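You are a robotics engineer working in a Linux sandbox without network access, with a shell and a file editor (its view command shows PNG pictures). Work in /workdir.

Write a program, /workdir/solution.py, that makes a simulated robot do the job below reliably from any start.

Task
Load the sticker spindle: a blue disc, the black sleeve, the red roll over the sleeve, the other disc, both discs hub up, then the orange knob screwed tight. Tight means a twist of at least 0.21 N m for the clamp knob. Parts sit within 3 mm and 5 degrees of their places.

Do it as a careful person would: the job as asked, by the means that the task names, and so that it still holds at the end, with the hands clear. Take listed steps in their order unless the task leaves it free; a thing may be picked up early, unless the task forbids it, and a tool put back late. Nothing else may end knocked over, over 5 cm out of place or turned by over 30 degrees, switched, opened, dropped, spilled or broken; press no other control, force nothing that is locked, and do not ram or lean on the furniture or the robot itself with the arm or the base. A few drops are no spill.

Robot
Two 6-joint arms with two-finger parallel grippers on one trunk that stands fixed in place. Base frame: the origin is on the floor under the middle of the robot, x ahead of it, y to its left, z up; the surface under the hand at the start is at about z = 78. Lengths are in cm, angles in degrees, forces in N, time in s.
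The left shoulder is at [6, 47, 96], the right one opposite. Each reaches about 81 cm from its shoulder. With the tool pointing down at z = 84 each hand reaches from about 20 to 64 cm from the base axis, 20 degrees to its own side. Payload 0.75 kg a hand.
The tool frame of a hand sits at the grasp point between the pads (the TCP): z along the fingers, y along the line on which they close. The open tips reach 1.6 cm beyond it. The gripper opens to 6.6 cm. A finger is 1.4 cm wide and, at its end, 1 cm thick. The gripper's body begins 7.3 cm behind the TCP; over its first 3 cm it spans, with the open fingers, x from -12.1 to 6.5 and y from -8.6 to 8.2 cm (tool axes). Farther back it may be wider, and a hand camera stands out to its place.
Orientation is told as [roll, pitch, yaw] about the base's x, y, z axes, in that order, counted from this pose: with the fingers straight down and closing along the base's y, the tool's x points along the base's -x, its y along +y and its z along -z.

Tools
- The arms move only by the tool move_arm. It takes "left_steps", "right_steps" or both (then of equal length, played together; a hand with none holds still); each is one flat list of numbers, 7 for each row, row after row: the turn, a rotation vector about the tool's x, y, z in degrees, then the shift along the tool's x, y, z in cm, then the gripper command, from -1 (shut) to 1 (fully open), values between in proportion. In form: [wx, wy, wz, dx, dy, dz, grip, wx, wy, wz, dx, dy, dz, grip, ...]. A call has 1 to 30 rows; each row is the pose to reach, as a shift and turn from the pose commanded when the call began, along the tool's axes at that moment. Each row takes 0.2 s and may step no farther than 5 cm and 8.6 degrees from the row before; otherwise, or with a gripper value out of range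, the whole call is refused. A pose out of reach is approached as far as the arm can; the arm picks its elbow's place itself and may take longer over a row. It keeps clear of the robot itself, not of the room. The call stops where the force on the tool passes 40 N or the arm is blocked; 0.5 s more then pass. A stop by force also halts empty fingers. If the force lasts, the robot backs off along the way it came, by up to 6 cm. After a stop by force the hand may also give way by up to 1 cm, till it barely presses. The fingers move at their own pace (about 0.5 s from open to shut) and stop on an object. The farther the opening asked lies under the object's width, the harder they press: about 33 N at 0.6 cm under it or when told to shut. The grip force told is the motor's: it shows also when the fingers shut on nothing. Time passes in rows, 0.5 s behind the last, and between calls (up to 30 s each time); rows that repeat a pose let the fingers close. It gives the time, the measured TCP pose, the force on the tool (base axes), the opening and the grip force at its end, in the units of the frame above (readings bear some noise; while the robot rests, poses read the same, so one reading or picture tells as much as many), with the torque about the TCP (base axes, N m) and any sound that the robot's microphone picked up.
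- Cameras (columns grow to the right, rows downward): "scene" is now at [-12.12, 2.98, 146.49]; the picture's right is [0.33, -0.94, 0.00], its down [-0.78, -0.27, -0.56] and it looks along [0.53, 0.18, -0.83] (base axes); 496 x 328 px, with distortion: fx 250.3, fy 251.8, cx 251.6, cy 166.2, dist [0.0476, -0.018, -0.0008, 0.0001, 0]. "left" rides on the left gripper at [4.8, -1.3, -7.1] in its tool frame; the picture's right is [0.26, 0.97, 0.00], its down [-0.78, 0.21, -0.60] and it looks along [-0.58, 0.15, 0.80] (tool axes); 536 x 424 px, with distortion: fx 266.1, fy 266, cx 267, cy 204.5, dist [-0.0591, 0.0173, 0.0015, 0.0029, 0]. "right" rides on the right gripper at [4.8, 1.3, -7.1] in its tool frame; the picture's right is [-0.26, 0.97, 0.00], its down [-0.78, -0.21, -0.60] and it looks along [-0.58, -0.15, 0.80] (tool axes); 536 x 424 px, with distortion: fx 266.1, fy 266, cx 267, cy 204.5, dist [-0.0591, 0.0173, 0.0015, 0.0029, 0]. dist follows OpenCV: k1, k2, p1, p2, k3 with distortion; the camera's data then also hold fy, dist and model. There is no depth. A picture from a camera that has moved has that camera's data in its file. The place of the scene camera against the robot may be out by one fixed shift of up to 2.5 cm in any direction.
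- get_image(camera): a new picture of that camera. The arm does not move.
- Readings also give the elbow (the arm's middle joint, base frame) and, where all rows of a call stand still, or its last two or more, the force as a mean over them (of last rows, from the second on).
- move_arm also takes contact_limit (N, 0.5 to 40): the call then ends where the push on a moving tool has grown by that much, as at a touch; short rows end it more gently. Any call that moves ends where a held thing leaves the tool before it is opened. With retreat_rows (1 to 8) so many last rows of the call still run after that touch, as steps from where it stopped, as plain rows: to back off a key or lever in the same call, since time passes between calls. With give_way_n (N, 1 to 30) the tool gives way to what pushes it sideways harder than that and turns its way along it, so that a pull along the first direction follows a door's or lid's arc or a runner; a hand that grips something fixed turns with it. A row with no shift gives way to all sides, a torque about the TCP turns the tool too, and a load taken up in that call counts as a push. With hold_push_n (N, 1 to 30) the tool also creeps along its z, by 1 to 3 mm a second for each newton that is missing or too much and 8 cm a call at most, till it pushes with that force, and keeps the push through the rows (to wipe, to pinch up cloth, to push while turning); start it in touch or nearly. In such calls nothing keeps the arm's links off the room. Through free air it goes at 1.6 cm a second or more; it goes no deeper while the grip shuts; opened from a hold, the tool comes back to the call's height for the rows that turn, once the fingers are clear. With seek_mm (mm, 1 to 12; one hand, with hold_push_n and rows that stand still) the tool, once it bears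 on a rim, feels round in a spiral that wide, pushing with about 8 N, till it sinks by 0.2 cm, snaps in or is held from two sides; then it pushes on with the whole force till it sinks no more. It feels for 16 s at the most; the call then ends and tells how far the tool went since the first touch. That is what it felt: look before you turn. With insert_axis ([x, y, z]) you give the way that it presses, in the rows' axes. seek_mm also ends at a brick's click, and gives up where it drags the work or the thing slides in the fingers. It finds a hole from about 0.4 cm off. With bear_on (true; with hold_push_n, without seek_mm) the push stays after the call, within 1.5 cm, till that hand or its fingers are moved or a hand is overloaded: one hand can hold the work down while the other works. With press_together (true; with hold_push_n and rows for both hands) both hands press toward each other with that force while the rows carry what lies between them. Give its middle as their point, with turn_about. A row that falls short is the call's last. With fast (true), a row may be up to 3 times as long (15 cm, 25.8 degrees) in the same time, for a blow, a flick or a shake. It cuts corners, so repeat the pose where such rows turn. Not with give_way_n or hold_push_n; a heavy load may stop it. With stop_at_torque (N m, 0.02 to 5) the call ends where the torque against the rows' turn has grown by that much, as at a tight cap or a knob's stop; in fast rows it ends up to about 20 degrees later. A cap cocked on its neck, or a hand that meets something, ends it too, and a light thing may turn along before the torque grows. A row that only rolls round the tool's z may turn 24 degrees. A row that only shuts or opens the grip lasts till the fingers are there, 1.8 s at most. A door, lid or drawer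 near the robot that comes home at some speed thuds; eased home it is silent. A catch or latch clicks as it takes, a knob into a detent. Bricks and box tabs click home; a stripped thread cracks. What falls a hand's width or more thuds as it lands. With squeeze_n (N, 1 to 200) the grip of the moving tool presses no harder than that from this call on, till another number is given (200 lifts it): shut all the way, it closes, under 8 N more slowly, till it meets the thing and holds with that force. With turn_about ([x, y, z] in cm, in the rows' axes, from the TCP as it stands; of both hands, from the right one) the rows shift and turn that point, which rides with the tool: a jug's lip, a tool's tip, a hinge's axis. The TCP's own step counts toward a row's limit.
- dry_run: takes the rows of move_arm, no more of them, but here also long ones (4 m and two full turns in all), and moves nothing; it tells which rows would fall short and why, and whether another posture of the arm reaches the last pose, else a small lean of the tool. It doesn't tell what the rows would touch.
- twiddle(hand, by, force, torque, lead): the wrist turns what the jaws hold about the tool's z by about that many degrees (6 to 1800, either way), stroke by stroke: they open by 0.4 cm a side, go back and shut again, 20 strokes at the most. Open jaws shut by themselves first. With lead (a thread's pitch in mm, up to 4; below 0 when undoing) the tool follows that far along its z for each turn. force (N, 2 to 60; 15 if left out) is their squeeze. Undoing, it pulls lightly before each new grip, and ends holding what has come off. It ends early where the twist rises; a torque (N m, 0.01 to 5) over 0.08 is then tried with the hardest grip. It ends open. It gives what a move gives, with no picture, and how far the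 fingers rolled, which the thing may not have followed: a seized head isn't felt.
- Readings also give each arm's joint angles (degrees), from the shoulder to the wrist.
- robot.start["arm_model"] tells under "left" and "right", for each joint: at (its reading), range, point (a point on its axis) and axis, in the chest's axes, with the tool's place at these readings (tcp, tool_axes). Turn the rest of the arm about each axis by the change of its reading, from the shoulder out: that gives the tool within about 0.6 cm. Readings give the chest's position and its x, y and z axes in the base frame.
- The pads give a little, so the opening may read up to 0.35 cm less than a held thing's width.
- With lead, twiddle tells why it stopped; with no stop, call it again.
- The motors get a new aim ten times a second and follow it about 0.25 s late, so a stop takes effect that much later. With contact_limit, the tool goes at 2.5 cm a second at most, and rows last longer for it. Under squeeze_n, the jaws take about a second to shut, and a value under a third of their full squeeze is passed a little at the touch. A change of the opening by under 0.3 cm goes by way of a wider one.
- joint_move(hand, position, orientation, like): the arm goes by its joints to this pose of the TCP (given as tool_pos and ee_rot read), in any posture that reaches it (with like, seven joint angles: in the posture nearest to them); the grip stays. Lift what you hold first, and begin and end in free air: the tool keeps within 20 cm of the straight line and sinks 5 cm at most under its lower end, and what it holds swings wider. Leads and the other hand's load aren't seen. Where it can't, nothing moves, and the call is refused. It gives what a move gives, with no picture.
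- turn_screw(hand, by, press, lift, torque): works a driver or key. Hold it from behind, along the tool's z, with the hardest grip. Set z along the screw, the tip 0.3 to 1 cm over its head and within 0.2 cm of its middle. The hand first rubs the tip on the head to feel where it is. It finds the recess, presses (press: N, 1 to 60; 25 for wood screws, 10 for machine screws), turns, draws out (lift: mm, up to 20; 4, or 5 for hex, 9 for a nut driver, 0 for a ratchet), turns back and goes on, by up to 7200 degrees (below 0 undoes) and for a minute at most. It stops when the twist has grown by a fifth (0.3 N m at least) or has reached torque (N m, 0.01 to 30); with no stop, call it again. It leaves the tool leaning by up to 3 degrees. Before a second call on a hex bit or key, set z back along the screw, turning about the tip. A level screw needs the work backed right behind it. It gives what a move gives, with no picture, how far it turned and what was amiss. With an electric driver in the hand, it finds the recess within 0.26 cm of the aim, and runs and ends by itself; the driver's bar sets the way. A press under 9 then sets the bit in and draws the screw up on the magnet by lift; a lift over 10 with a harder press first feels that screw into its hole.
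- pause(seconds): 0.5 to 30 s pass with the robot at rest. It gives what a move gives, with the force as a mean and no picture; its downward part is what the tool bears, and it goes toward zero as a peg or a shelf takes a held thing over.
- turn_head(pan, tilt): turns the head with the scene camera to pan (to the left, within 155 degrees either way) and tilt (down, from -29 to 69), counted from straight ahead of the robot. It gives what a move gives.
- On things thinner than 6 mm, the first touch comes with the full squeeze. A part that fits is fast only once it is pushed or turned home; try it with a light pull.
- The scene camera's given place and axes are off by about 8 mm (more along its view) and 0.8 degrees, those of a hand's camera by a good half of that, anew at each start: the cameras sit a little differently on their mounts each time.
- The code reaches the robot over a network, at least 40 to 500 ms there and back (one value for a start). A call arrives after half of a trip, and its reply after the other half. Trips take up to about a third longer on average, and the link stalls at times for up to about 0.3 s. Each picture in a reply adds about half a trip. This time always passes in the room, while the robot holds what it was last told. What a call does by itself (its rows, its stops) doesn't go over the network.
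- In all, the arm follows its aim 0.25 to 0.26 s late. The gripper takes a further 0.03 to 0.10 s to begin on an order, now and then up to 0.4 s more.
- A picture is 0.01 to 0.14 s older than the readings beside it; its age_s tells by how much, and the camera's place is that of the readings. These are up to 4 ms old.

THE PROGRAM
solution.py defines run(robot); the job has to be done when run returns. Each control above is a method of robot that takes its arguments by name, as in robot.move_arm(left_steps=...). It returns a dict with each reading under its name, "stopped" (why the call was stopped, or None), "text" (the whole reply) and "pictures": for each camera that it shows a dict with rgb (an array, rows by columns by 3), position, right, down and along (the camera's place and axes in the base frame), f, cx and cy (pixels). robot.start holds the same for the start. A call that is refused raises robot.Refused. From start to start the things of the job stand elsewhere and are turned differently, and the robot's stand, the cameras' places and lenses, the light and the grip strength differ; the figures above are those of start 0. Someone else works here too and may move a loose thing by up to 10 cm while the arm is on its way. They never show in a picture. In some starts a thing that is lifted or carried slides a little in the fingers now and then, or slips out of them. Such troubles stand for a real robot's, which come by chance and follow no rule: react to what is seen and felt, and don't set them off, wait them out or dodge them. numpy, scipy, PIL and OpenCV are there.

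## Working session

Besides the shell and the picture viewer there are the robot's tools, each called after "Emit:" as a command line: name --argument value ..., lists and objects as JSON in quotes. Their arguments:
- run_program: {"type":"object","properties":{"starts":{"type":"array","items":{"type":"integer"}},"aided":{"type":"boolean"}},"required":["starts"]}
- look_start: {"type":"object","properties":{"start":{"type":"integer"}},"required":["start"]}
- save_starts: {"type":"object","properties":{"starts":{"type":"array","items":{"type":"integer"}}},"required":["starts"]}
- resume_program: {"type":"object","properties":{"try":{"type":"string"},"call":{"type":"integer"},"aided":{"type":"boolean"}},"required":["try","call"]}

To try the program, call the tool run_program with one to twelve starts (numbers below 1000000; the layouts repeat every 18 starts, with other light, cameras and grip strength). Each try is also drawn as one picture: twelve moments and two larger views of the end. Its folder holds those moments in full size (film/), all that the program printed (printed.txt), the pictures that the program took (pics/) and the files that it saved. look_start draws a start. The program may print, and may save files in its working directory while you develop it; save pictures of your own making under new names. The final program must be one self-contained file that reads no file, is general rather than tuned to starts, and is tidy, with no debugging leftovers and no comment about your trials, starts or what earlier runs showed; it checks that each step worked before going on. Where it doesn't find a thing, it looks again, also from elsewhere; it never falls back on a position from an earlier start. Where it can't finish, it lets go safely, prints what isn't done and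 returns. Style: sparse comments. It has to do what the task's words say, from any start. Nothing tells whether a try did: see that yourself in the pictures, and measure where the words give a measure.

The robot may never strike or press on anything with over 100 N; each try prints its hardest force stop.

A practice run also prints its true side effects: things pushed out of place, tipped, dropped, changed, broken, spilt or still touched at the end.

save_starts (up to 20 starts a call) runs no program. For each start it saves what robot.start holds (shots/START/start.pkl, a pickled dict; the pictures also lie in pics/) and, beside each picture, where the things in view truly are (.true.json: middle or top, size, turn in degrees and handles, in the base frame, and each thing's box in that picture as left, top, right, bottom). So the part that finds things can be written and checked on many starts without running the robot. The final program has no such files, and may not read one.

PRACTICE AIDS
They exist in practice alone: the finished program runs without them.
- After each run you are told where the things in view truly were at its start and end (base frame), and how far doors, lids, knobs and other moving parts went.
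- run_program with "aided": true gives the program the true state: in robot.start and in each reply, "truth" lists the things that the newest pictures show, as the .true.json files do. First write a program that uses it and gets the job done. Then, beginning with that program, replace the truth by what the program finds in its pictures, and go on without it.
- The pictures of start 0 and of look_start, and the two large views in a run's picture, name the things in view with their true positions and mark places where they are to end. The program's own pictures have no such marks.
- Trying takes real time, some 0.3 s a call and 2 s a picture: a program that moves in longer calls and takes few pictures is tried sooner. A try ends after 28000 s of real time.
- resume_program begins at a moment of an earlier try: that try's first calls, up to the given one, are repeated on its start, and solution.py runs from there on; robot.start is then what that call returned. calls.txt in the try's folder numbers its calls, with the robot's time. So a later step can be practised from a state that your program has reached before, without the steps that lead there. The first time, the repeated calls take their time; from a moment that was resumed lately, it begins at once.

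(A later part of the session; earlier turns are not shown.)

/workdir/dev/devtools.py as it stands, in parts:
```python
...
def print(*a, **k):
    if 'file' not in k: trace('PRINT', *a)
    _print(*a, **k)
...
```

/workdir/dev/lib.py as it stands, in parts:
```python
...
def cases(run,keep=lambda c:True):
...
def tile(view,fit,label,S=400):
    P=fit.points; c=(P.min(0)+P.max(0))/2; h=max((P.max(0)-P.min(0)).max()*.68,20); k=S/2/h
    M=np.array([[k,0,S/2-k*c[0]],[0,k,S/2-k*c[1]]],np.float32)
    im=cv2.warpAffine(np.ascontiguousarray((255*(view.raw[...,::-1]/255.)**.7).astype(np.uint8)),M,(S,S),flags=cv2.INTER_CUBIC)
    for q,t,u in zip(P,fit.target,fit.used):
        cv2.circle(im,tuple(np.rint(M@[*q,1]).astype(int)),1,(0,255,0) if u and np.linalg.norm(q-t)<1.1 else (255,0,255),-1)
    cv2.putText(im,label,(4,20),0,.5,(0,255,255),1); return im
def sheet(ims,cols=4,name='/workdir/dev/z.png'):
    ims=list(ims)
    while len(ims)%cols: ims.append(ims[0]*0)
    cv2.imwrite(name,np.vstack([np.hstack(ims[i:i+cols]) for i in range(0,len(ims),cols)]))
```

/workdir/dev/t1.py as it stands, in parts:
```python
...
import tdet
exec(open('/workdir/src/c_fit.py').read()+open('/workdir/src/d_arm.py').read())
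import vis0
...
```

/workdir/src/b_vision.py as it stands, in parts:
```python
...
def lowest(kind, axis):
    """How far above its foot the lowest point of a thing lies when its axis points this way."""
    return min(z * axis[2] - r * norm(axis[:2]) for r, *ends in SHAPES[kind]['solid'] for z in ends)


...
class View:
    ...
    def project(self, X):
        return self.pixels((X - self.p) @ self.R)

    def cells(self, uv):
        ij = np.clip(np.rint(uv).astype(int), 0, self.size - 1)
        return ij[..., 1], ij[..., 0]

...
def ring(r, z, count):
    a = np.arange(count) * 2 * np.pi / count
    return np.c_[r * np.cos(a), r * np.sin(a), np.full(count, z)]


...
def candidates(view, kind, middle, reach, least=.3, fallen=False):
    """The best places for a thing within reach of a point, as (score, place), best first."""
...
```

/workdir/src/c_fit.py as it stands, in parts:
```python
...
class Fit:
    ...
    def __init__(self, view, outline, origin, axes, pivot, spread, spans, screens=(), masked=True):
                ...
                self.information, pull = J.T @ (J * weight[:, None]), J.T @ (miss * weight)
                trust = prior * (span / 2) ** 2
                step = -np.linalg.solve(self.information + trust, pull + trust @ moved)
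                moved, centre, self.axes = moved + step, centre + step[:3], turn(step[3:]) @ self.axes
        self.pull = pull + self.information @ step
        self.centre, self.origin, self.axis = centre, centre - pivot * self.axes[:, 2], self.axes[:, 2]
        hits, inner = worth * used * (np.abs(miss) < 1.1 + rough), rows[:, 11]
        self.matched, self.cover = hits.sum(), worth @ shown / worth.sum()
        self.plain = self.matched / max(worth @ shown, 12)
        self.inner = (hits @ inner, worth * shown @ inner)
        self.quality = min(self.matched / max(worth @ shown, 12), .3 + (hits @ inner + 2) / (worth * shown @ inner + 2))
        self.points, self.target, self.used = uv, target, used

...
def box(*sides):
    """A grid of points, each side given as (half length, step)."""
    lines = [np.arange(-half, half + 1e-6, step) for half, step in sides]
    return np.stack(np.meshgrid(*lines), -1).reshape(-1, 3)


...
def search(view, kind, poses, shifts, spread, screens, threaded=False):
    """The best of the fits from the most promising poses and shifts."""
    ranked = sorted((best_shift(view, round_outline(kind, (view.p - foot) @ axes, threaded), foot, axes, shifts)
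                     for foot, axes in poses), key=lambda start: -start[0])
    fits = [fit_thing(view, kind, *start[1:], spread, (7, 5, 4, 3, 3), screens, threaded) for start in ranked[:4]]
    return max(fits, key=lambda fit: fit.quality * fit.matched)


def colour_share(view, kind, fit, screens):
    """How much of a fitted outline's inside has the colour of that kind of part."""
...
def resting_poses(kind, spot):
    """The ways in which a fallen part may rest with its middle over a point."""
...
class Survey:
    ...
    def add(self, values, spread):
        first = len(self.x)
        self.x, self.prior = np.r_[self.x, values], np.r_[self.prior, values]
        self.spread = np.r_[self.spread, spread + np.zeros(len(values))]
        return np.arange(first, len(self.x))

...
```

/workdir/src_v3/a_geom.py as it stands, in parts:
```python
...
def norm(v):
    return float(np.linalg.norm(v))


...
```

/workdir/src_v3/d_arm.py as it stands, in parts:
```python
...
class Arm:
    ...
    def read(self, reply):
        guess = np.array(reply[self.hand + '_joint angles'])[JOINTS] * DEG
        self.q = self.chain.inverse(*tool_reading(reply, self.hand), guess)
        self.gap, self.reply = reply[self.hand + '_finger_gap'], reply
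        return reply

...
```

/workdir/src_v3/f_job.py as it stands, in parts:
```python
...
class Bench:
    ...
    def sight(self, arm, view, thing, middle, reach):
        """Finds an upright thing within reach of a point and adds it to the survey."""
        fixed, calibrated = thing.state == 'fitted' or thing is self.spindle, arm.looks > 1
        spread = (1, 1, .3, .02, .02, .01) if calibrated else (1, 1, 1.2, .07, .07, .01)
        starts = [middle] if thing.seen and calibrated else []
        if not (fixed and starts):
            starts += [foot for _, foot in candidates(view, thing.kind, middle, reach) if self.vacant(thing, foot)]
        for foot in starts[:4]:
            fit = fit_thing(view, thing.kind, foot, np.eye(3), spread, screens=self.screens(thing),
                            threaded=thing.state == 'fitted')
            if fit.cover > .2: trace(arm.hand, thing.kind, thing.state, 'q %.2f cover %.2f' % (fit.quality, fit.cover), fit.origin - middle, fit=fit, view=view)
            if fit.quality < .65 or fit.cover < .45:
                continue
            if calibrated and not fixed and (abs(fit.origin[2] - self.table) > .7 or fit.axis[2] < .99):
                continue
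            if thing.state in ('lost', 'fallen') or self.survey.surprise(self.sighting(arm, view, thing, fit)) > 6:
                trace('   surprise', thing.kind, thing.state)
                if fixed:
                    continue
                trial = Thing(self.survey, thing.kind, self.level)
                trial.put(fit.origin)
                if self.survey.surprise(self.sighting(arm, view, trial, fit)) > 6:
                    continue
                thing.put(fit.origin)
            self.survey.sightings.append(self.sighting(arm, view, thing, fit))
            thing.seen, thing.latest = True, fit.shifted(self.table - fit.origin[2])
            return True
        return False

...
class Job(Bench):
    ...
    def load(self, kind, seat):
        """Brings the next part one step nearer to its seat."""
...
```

View /workdir/dev/z.png

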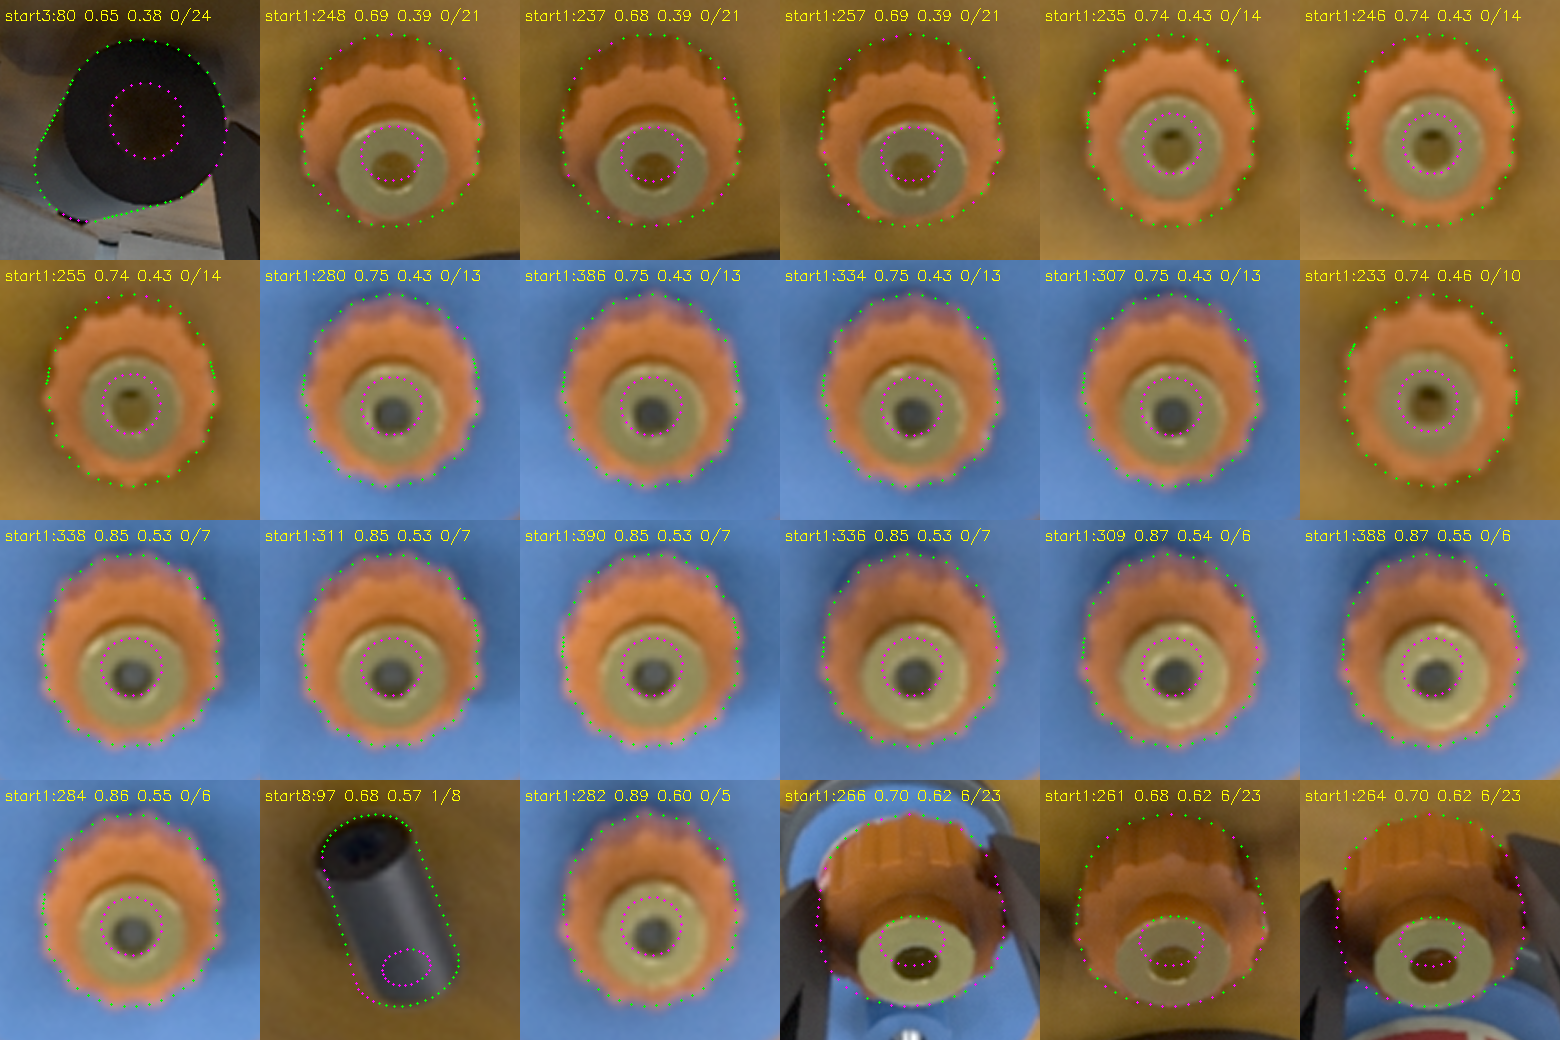

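```bash
cd /workdir; python - <<'E'
p='src/c_fit.py'; s=open(p).read()
s=s.replace("""        self.plain = self.matched / max(worth @ shown, 12)
        self.inner = (hits @ inner, worth * shown @ inner)
        self.quality = min(self.matched / max(worth @ shown, 12), .3 + (hits @ inner + 2) / (worth * shown @ inner + 2))
""","""        self.quality = self.matched / max(worth @ shown, 12)
        self.inner_quality = (hits @ inner + 2) / (worth * shown @ inner + 2)
""")
open(p,'w').write(s)
p='src/f_job.py'; s=open(p).read()
s=s.replace("if fit.quality < .65 or fit.cover < .45:","if fit.quality < .65 or fit.inner_quality < .35 or fit.cover < .45:")
open(p,'w').write(s)
E
grep -h "astray" runs/016_*/trace.txt | awk '$6>0.6 && $8>0.4' | wc -l; for s in 1 2 3 4 6 8; do echo == $s; grep "astray" runs/016_start$s/trace.txt | awk '$6>0.6 && $8>0.4' | cut -c1-130 | head -24; done
```

```text
75
== 1
[201 289] astray disc q 0.90 cover 1.00 [42.6  -7.06 85.59] [-0.01 -0.    1.  ] gap 7.47 colour 1.00
[224 316] astray knob q 0.98 cover 1.00 [ 35.01 -10.64  79.7 ] [ 0.24  0.93 -0.28] gap -0.16 colour 0.15
[226 320] astray knob q 0.97 cover 1.00 [ 35.67 -10.63  79.57] [-0.32  0.93 -0.17] gap -0.14 colour 0.14
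[287 410] astray knob q 0.75 cover 1.00 [42.33 -7.24 87.55] [-0.03 -0.02  1.  ] gap 9.43 colour 0.44
[289 417] astray knob q 0.74 cover 1.00 [42.57 -7.33 87.58] [ 0.   -0.04  1.  ] gap 9.44 colour 0.31
[294 428] astray knob q 0.71 cover 1.00 [42.49 -7.16 87.29] [-0.01 -0.04  1.  ] gap 9.14 colour 0.30
[296 432] astray knob q 0.71 cover 1.00 [42.46 -7.17 87.26] [-0.01 -0.04  1.  ] gap 9.11 colour 0.32
[301 444] astray knob q 0.75 cover 1.00 [42.48 -7.18 87.26] [-0.01 -0.03  1.  ] gap 9.11 colour 0.30
[303 447] astray knob q 0.74 cover 1.00 [42.5  -7.17 87.3 ] [-0.01 -0.03  1.  ] gap 9.14 colour 0.31
[305 450] astray knob q 0.84 cover 1.00 [42.24 -7.19 87.37] [ 0. -0.  1.] gap 9.23 colour 0.55
[314 466] astray knob q 0.74 cover 1.00 [42.33 -7.23 87.61] [-0.03 -0.02  1.  ] gap 9.44 colour 0.43
[316 473] astray knob q 0.74 cover 1.00 [42.56 -7.3  87.62] [ 0.01 -0.04  1.  ] gap 9.43 colour 0.33
[321 484] astray knob q 0.73 cover 1.00 [42.5  -7.15 87.32] [-0.01 -0.03  1.  ] gap 9.13 colour 0.29
[323 488] astray knob q 0.72 cover 1.00 [42.51 -7.18 87.33] [-0.01 -0.03  1.  ] gap 9.13 colour 0.31
[328 499] astray knob q 0.72 cover 1.00 [42.47 -7.19 87.33] [-0.01 -0.03  1.  ] gap 9.13 colour 0.28
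[330 504] astray knob q 0.72 cover 1.00 [42.49 -7.18 87.35] [-0.02 -0.03  1.  ] gap 9.15 colour 0.33
[332 510] astray knob q 0.84 cover 1.00 [42.25 -7.2  87.38] [0. 0. 1.] gap 9.20 colour 0.56
[341 527] astray knob q 0.74 cover 1.00 [42.34 -7.24 87.64] [-0.03 -0.02  1.  ] gap 9.43 colour 0.44
[343 533] astray knob q 0.74 cover 1.00 [42.54 -7.31 87.67] [ 0.   -0.04  1.  ] gap 9.45 colour 0.29
[348 543] astray knob q 0.72 cover 1.00 [42.47 -7.17 87.33] [-0.02 -0.03  1.  ] gap 9.12 colour 0.30
[350 547] astray knob q 0.71 cover 1.00 [42.48 -7.17 87.36] [-0.01 -0.03  1.  ] gap 9.14 colour 0.33
[355 559] astray knob q 0.75 cover 1.00 [42.49 -7.18 87.36] [-0.01 -0.03  1.  ] gap 9.14 colour 0.27
[357 563] astray knob q 0.73 cover 1.00 [42.47 -7.22 87.51] [-0.01 -0.04  1.  ] gap 9.28 colour 0.30
[359 568] astray knob q 0.84 cover 1.00 [42.15 -7.21 87.58] [-0.  0.  1.] gap 9.38 colour 0.59
== 2
[107 156] astray sleeve q 0.80 cover 0.64 [61.41  1.31 79.09] [0.02 1.   0.04] gap -0.30 colour 0.84
[117 181] astray sleeve q 0.77 cover 0.66 [61.22  1.49 79.13] [0.02 1.   0.06] gap -0.26 colour 0.81
[127 206] astray sleeve q 0.79 cover 0.80 [60.99  1.28 79.42] [ 0.14  0.99 -0.09] gap -0.38 colour 0.85
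[137 231] astray sleeve q 0.61 cover 1.00 [61.22 -1.36 79.16] [-0.    1.    0.02] gap -0.27 colour 0.85
[137 231] astray sleeve q 0.78 cover 0.71 [61.26  1.32 79.12] [0.02 1.   0.04] gap -0.31 colour 0.83
[147 257] astray sleeve q 0.76 cover 0.70 [61.21  1.04 79.15] [0.01 1.   0.04] gap -0.29 colour 0.83
[157 285] astray sleeve q 0.78 cover 0.70 [61.22  1.53 79.12] [0.01 1.   0.04] gap -0.33 colour 0.83
[167 310] astray sleeve q 0.67 cover 0.74 [61.2   1.72 79.13] [0.02 1.   0.05] gap -0.32 colour 0.82
[167 310] astray sleeve q 0.69 cover 0.72 [61.19  1.72 79.14] [0.03 1.   0.05] gap -0.31 colour 0.82
[175 328] astray sleeve q 0.62 cover 1.00 [61.21 -0.65 79.13] [-0.02  1.    0.02] gap -0.32 colour 0.83
[182 346] astray sleeve q 0.77 cover 0.68 [61.13  0.67 79.24] [0.01 1.   0.04] gap -0.21 colour 0.85
== 3
[46 93] astray disc q 0.99 cover 0.94 [37.52 -2.64 79.62] [-0. -0.  1.] gap 1.63 colour 1.00
[70 134] astray sleeve q 0.89 cover 1.00 [54.44  1.16 79.26] [-0.91  0.42  0.03] gap 0.06 colour 1.00
[74 148] astray sleeve q 0.97 cover 1.00 [54.7   1.22 79.32] [-0.91  0.41 -0.01] gap 0.09 colour 0.99
[150 284] astray roll q 0.79 cover 0.98 [37.01 -8.82 78.44] [-0.01 -0.26  0.97] gap -0.18 colour 0.86
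[152 289] astray roll q 0.96 cover 1.00 [37.12 -7.91 79.07] [-0.04 -0.43  0.9 ] gap -0.07 colour 0.86
[154 293] astray roll q 0.95 cover 1.00 [37.12 -8.   78.96] [-0.04 -0.41  0.91] gap -0.10 colour 0.76
[170 328] astray roll q 0.81 cover 1.00 [34.84 -8.88 78.5 ] [-0.07 -0.11  0.99] gap 0.25 colour 1.00
[172 332] astray roll q 1.00 cover 1.00 [35.39 -7.73 78.92] [-0.18 -0.34  0.93] gap -0.04 colour 0.97
[174 335] astray roll q 1.00 cover 0.82 [35.44 -7.64 78.96] [-0.18 -0.35  0.92] gap -0.06 colour 0.85
[176 338] astray roll q 0.94 cover 1.00 [35.38 -7.67 78.97] [-0.18 -0.34  0.92] gap -0.03 colour 0.69
[230 425] astray disc q 0.88 cover 1.00 [37.86 -2.59 85.46] [ 0.   -0.01  1.  ] gap 7.51 colour 1.00
== 4
[42 76] astray disc q 0.62 cover 0.91 [36.37 -1.55 80.91] [-0.02  0.02  1.  ] gap 2.83 colour 0.14
[42 76] astray disc q 1.00 cover 1.00 [38.19  3.75 78.67] [0.03 0.13 0.99] gap 0.18 colour 1.00
[44 82] astray disc q 1.00 cover 0.78 [38.28  3.78 78.56] [0.03 0.13 0.99] gap 0.04 colour 1.00
[46 85] astray disc q 1.00 cover 0.90 [38.33  3.78 78.55] [0.03 0.14 0.99] gap 0.00 colour 0.94
[93 148] astray sleeve q 0.92 cover 1.00 [38.6  -9.84 79.33] [ 0.96 -0.26 -0.08] gap -0.27 colour 1.00
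[95 155] astray sleeve q 0.94 cover 1.00 [38.58 -9.72 79.22] [ 0.96 -0.29 -0.02] gap -0.10 colour 1.00
[97 160] astray sleeve q 0.88 cover 1.00 [38.57 -9.66 79.24] [ 0.96 -0.29 -0.  ] gap -0.01 colour 1.00
[116 190] astray sleeve q 0.91 cover 1.00 [ 38.15 -15.27  79.37] [ 0.71  0.7  -0.05] gap -0.07 colour 1.00
== 6
[157 280] astray roll q 0.89 cover 0.94 [36.6  -0.48 80.86] [-0.01  1.    0.01] gap -0.06 colour 0.75
[159 291] astray roll q 0.92 cover 1.00 [36.62 -0.52 80.85] [-0.01  1.    0.  ] gap -0.04 colour 0.80
[161 294] astray roll q 0.91 cover 1.00 [36.64 -0.49 80.87] [-0.01  1.   -0.  ] gap -0.03 colour 0.85
[182 332] astray roll q 0.75 cover 1.00 [40.13 38.79 80.91] [-0.96  0.26 -0.05] gap -0.25 colour 0.83
[184 340] astray roll q 0.89 cover 1.00 [40.02 38.81 81.19] [-0.96  0.26 -0.01] gap 0.26 colour 0.79
[186 344] astray roll q 0.88 cover 1.00 [40.03 38.81 81.19] [-0.97  0.26 -0.  ] gap 0.28 colour 0.86
== 8
[100 158] astray sleeve q 1.00 cover 1.00 [49.34  5.5  79.42] [ 0.54  0.84 -0.01] gap 0.10 colour 1.00
[103 169] astray sleeve q 1.00 cover 1.00 [49.32  5.52 79.42] [ 0.54  0.84 -0.01] gap 0.13 colour 1.00
[105 173] astray sleeve q 1.00 cover 1.00 [49.35  5.51 79.28] [ 0.53  0.85 -0.  ] gap 0.03 colour 1.00
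[291 431] astray knob q 1.00 cover 1.00 [42.34 -7.66 88.2 ] [-0.01 -0.01  1.  ] gap 10.12 colour 0.90
```

```bash
cd /workdir; cat > dev/s7.py <<'E'
import sys,time; sys.path.insert(0,'/workdir/dev')
from lib import *
from multiprocessing import Pool
T=[('016_start1','knob',(35.3,-10.3),(224,226,233,235,237)),('016_start2','sleeve',(61.2,1.3),(107,117,127,137,147,157)),('016_start3','sleeve',(52.6,2.1),(70,74)),
('016_start3','roll',(37,-9),(150,152,154)),('016_start3','roll',(35,-8.6),(170,172,174)),('016_start4','disc',(38.3,3.9),(42,44,46)),('016_start4','sleeve',(40.7,-10.3),(93,95,97)),('016_start4','sleeve',(39.7,-13.7),(116,)),
('016_start6','roll',(36.6,2.3),(157,159,161)),('016_start6','roll',(37.4,39.5),(182,184,186)),('016_start8','sleeve',(50.5,7.4),(97,100,103,105))]
def one(t):
    run,kind,spot,calls=t; done=set(); out=[]
    for c,v in cases(run,lambda c:c['call'] in calls and not c['inhand']):
        if c['call'] in done: continue
        done.add(c['call']); mid=np.r_[spot,c['table']]; t0=time.time()
        sc=[s for s in c['screens'] if norm((s[0]-mid)[:2])>3 ]
        for score,sp in candidates(v,kind,mid,5,.2,fallen=True)[:1]:
            f=search(v,kind,resting_poses(kind,sp),box((1.5,.15),(1.5,.15),(0,1)),(1,1,.6,.15,.15,.15),sc)
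            gap=f.origin[2]+lowest(kind,f.axis)-c['table']
            out.append((f"{run} {c['call']} {kind} cand {score:.2f} q {f.quality:.2f} m {f.matched:.0f} in {f.inner_quality:.2f} cov {f.cover:.2f} col {colour_share(v,kind,f,sc):.2f} gap {gap:.2f} {f.axis} {time.time()-t0:.1f}s",tile(v,f,f"{run[4:]}:{c['call']} {f.quality:.2f}",200)))
    return out
if __name__=='__main__':
    with Pool(4) as p: R=sum(p.map(one,T),[])
    for l,_ in R: print(l)
    sheet([r[1] for r in R],8)
E
python dev/s7.py
```

```text
016_start1 224 knob cand 0.28 q 1.00 m 42 in 1.00 cov 1.00 col 0.21 gap 0.21 [ 0.02  0.02 -1.  ] 1.9s
016_start1 226 knob cand 0.26 q 1.00 m 36 in 1.00 cov 1.00 col 0.14 gap 0.14 [-0.02  0.04 -1.  ] 1.6s
016_start1 233 knob cand 0.46 q 1.00 m 36 in 1.00 cov 1.00 col 0.40 gap 0.06 [ 0.05  0.01 -1.  ] 2.0s
016_start1 235 knob cand 0.48 q 1.00 m 48 in 1.00 cov 1.00 col 0.37 gap 0.06 [ 0.03  0.   -1.  ] 1.8s
016_start1 237 knob cand 0.51 q 0.98 m 53 in 1.00 cov 1.00 col 0.36 gap 0.05 [ 0.03 -0.   -1.  ] 2.2s
016_start2 107 sleeve cand 0.80 q 0.59 m 24 in 0.25 cov 1.00 col 0.85 gap -0.45 [-0.13  0.99  0.11] 1.4s
016_start2 117 sleeve cand 0.78 q 0.61 m 25 in 0.25 cov 1.00 col 0.87 gap -0.30 [-0.    1.    0.02] 1.7s
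016_start2 127 sleeve cand 0.79 q 0.59 m 25 in 0.25 cov 1.00 col 0.87 gap -0.23 [-0.    1.    0.02] 1.7s
016_start2 137 sleeve cand 0.78 q 0.61 m 25 in 0.32 cov 1.00 col 0.85 gap -0.27 [-0.    1.    0.02] 1.4s
016_start2 147 sleeve cand 0.78 q 0.59 m 24 in 0.26 cov 1.00 col 0.86 gap -0.46 [ 0.13  0.99 -0.1 ] 1.3s
016_start2 157 sleeve cand 0.81 q 0.58 m 24 in 0.23 cov 1.00 col 0.86 gap -0.49 [-0.13  0.98  0.12] 1.4s
016_start3 70 sleeve cand 1.00 q 0.89 m 42 in 0.51 cov 1.00 col 1.00 gap 0.06 [-0.91  0.42  0.03] 1.8s
016_start3 74 sleeve cand 0.87 q 0.98 m 85 in 0.92 cov 1.00 col 0.99 gap 0.09 [-0.91  0.41 -0.01] 1.7s
016_start3 150 roll cand 0.83 q 0.78 m 91 in 1.00 cov 1.00 col 0.86 gap -0.18 [-0.01 -0.26  0.97] 2.0s
016_start3 152 roll cand 0.67 q 0.95 m 105 in 1.00 cov 1.00 col 0.86 gap -0.07 [-0.03 -0.41  0.91] 2.0s
016_start3 154 roll cand 0.53 q 0.27 m 34 in 1.00 cov 0.91 col 0.34 gap 0.06 [-0.02  0.07  1.  ] 2.3s
016_start3 170 roll cand 0.98 q 0.82 m 82 in 1.00 cov 1.00 col 1.00 gap 0.25 [-0.07 -0.11  0.99] 1.8s
016_start3 172 roll cand 0.68 q 1.00 m 100 in 1.00 cov 1.00 col 0.98 gap -0.03 [-0.17 -0.32  0.93] 1.8s
016_start3 174 roll cand 0.62 q 0.14 m 20 in 1.00 cov 1.00 col 0.34 gap -0.07 [0.1  0.04 0.99] 2.1s
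016_start4 42 disc cand 1.00 q 1.00 m 82 in 1.00 cov 1.00 col 1.00 gap 0.18 [0.03 0.13 0.99] 2.8s
016_start4 44 disc cand 1.00 q 1.00 m 74 in 1.00 cov 0.78 col 1.00 gap 0.06 [0.03 0.13 0.99] 2.9s
016_start4 46 disc cand 0.98 q 0.59 m 29 in 1.00 cov 0.92 col 0.82 gap 0.27 [-0.19 -0.15 -0.97] 3.2s
016_start4 93 sleeve cand 1.00 q 0.92 m 45 in 0.59 cov 1.00 col 1.00 gap -0.27 [ 0.96 -0.26 -0.08] 1.3s
016_start4 95 sleeve cand 1.00 q 0.94 m 53 in 0.75 cov 1.00 col 1.00 gap -0.10 [-0.96  0.29  0.02] 1.4s
016_start4 97 sleeve cand 1.00 q 0.88 m 67 in 0.56 cov 1.00 col 1.00 gap -0.01 [-0.96  0.29  0.  ] 1.8s
016_start4 116 sleeve cand 1.00 q 0.91 m 45 in 0.59 cov 1.00 col 1.00 gap -0.06 [ 0.71  0.7  -0.05] 1.5s
016_start6 157 roll cand 0.90 q 0.89 m 88 in 1.00 cov 0.94 col 0.75 gap -0.06 [-0.01  1.    0.01] 1.8s
016_start6 159 roll cand 0.97 q 0.92 m 111 in 1.00 cov 1.00 col 0.79 gap -0.04 [-0.01  1.    0.  ] 2.1s
016_start6 161 roll cand 0.94 q 0.92 m 123 in 1.00 cov 1.00 col 0.86 gap -0.03 [-0.01  1.   -0.  ] 2.0s
016_start6 182 roll cand 0.91 q 0.75 m 80 in 1.00 cov 1.00 col 0.83 gap -0.25 [-0.96  0.26 -0.05] 1.5s
016_start6 184 roll cand 1.00 q 0.89 m 50 in 1.00 cov 1.00 col 0.81 gap 0.26 [-0.96  0.26 -0.  ] 1.5s
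016_start6 186 roll cand 1.00 q 0.88 m 52 in 1.00 cov 1.00 col 0.86 gap 0.28 [-0.97  0.26 -0.  ] 1.1s
016_start8 97 sleeve cand 0.99 q 0.84 m 34 in 0.35 cov 1.00 col 0.99 gap 0.18 [ 0.54  0.84 -0.02] 1.4s
016_start8 100 sleeve cand 1.00 q 1.00 m 52 in 1.00 cov 1.00 col 1.00 gap 0.10 [ 0.54  0.84 -0.01] 0.8s
016_start8 103 sleeve cand 1.00 q 1.00 m 43 in 1.00 cov 1.00 col 1.00 gap 0.14 [ 0.54  0.84 -0.  ] 0.6s
016_start8 105 sleeve cand 0.98 q 1.00 m 53 in 1.00 cov 1.00 col 1.00 gap 0.02 [ 0.53  0.85 -0.  ] 0.7s
```

View /workdir/dev/z.png

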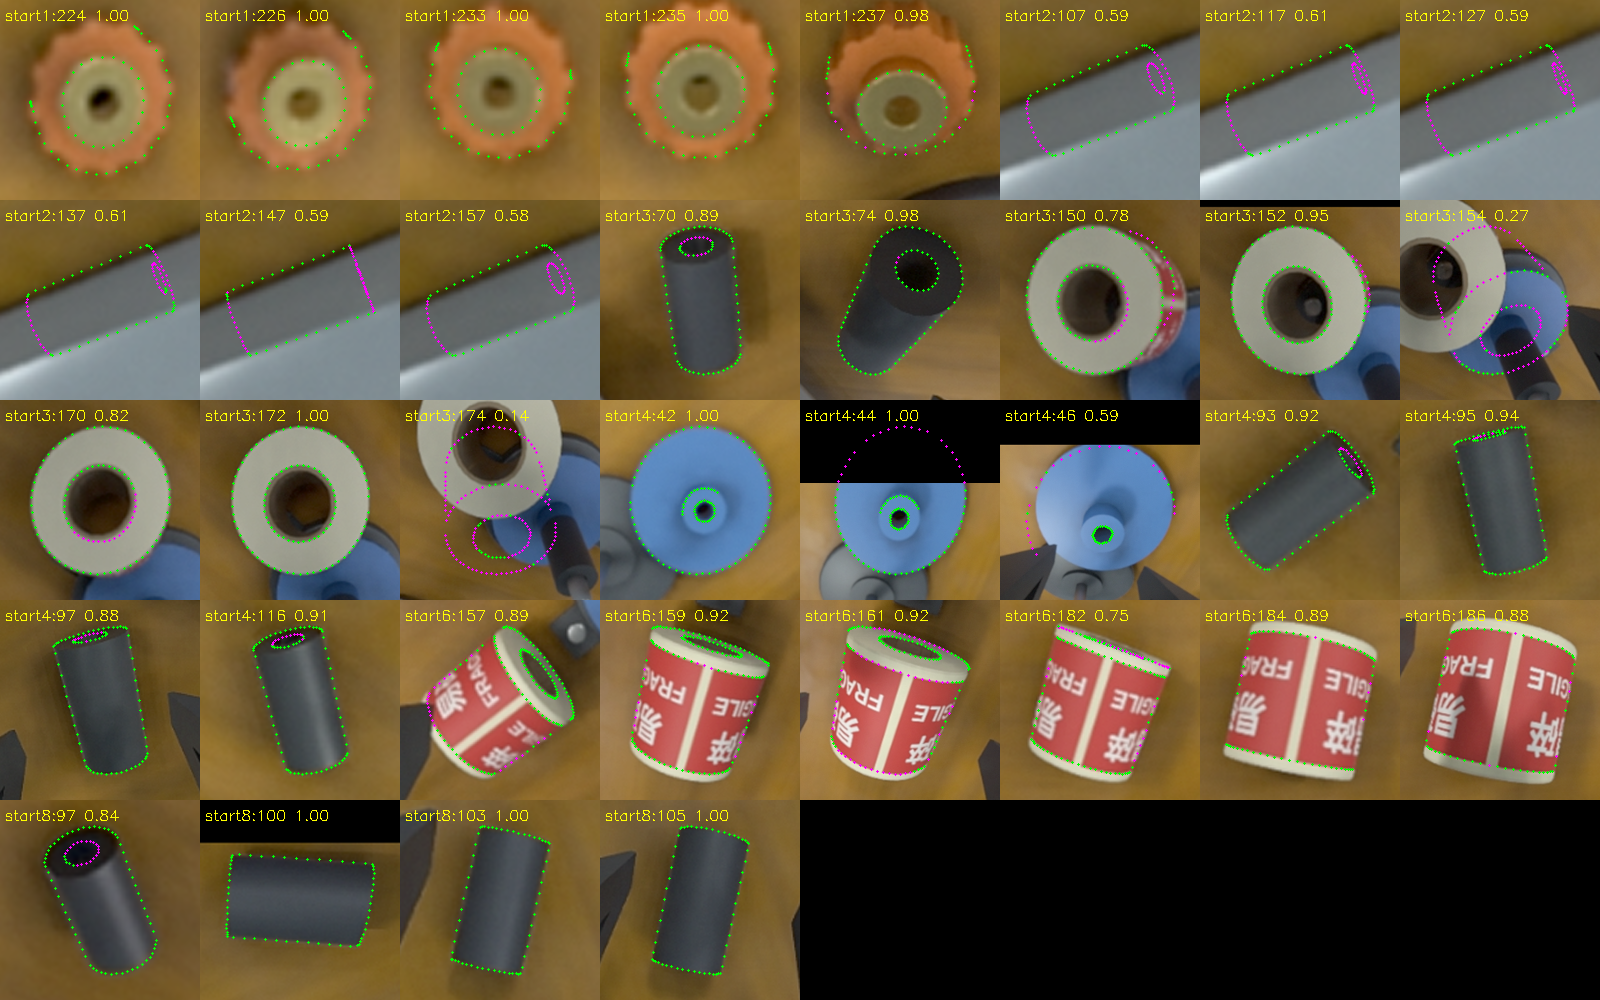

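```bash
cd /workdir; cat > dev/s8.py <<'E'
import sys,time; sys.path.insert(0,'/workdir/dev')
from lib import *
done=set()
for run in ('015_start53','015_start55','015_start57','015_start59','015_start61','015_start40','016_start1'):
  for c,v in cases(run,lambda c:c['kind']=='knob' and c['q']>.7 and c['cover']>.7 and not c['inhand'] and not c['threaded']):
    if run=='016_start1' and c['call']<230: continue
    if run in done and run!='016_start1': continue
    done.add(run)
    r=.55 if run=='016_start1' else .38
    P=v.rgb[v.cells(v.project(c['origin']+ring(r,1.8 if run!='016_start1' else 2.1,12)))]+6; m=np.median(P,0)
    print(run,c['call'],m,'warm %.2f cool %.2f'%(m[0]/m[1],m[2]/m[1]))
E
python dev/s8.py; cat > dev/s9.py <<'E'
import pickle,glob,numpy as np,sys
sys.path.insert(0,'/workdir/dev')
from lib import *
out=[]
for d in sorted(glob.glob('/workdir/runs/015*'))[:8]:
    L=pickle.load(open(d+'/log.pkl','rb'))
    row=[]
    for i,(n,k,o) in enumerate(L):
        if n=='move_arm' and k.get('contact_limit') in (14,15,21,28) and i+1<len(L):
            h='left' if 'left_steps' in k else 'right'
            j=i+1
            while L[j][0]=='move_arm' and L[j][1].get('squeeze_n') is None and 'contact_limit' not in L[j][1] and j<i+5: j+=1
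            row.append((round(float(o[h+'_tool_pos'][2]-L[j-1][2][h+'_tool_pos'][2]),2),bool(o['stopped'])))
    print(d[-8:],row)
E
python dev/s9.py
```

```text
015_start53 6 [181.68 119.14  66.  ] warm 1.52 cool 0.55
015_start55 8 [157.32 105.39  52.07] warm 1.49 cool 0.49
015_start57 8 [188.55 120.69  62.98] warm 1.56 cool 0.52
015_start59 6 [180.52 105.85  48.31] warm 1.71 cool 0.46
015_start61 6 [188.58 113.56  50.  ] warm 1.66 cool 0.44
015_start40 6 [146.93 102.32  63.08] warm 1.44 cool 0.62
016_start1 233 [103.73  91.28  51.36] warm 1.14 cool 0.56
016_start1 235 [97.63 88.22 49.56] warm 1.11 cool 0.56
016_start1 246 [100.03  89.77  50.85] warm 1.11 cool 0.57
016_start1 255 [93.59 84.02 46.82] warm 1.11 cool 0.56
_start40 [(0.0, False), (0.0, False), (0.27, False), (0.57, False), (0.0, False), (0.41, False)]
_start48 [(0.22, False), (0.0, False), (0.43, False), (0.26, False), (0.25, False), (0.24, False)]
_start51 [(0.0, False), (0.2, False), (0.47, False), (0.11, False), (0.0, False), (0.34, False), (0.0, True), (-6.97, True), (0.56, False)]
_start53 [(0.0, False), (0.66, False), (0.12, False), (0.43, False), (0.0, False), (0.39, False)]
_start54 [(0.0, False), (0.32, False), (0.0, False), (0.0, False), (0.33, False), (0.12, False), (0.1, False)]
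_start55 [(0.1, False), (0.2, False), (0.41, False), (0.0, False), (0.0, False), (0.12, False)]
_start56 [(0.0, False), (0.39, False), (0.0, False), (0.23, False), (-0.23, False), (0.76, False)]
_start57 [(0.25, False), (0.22, False), (0.0, False), (0.0, False), (0.24, False), (0.06, False)]
```

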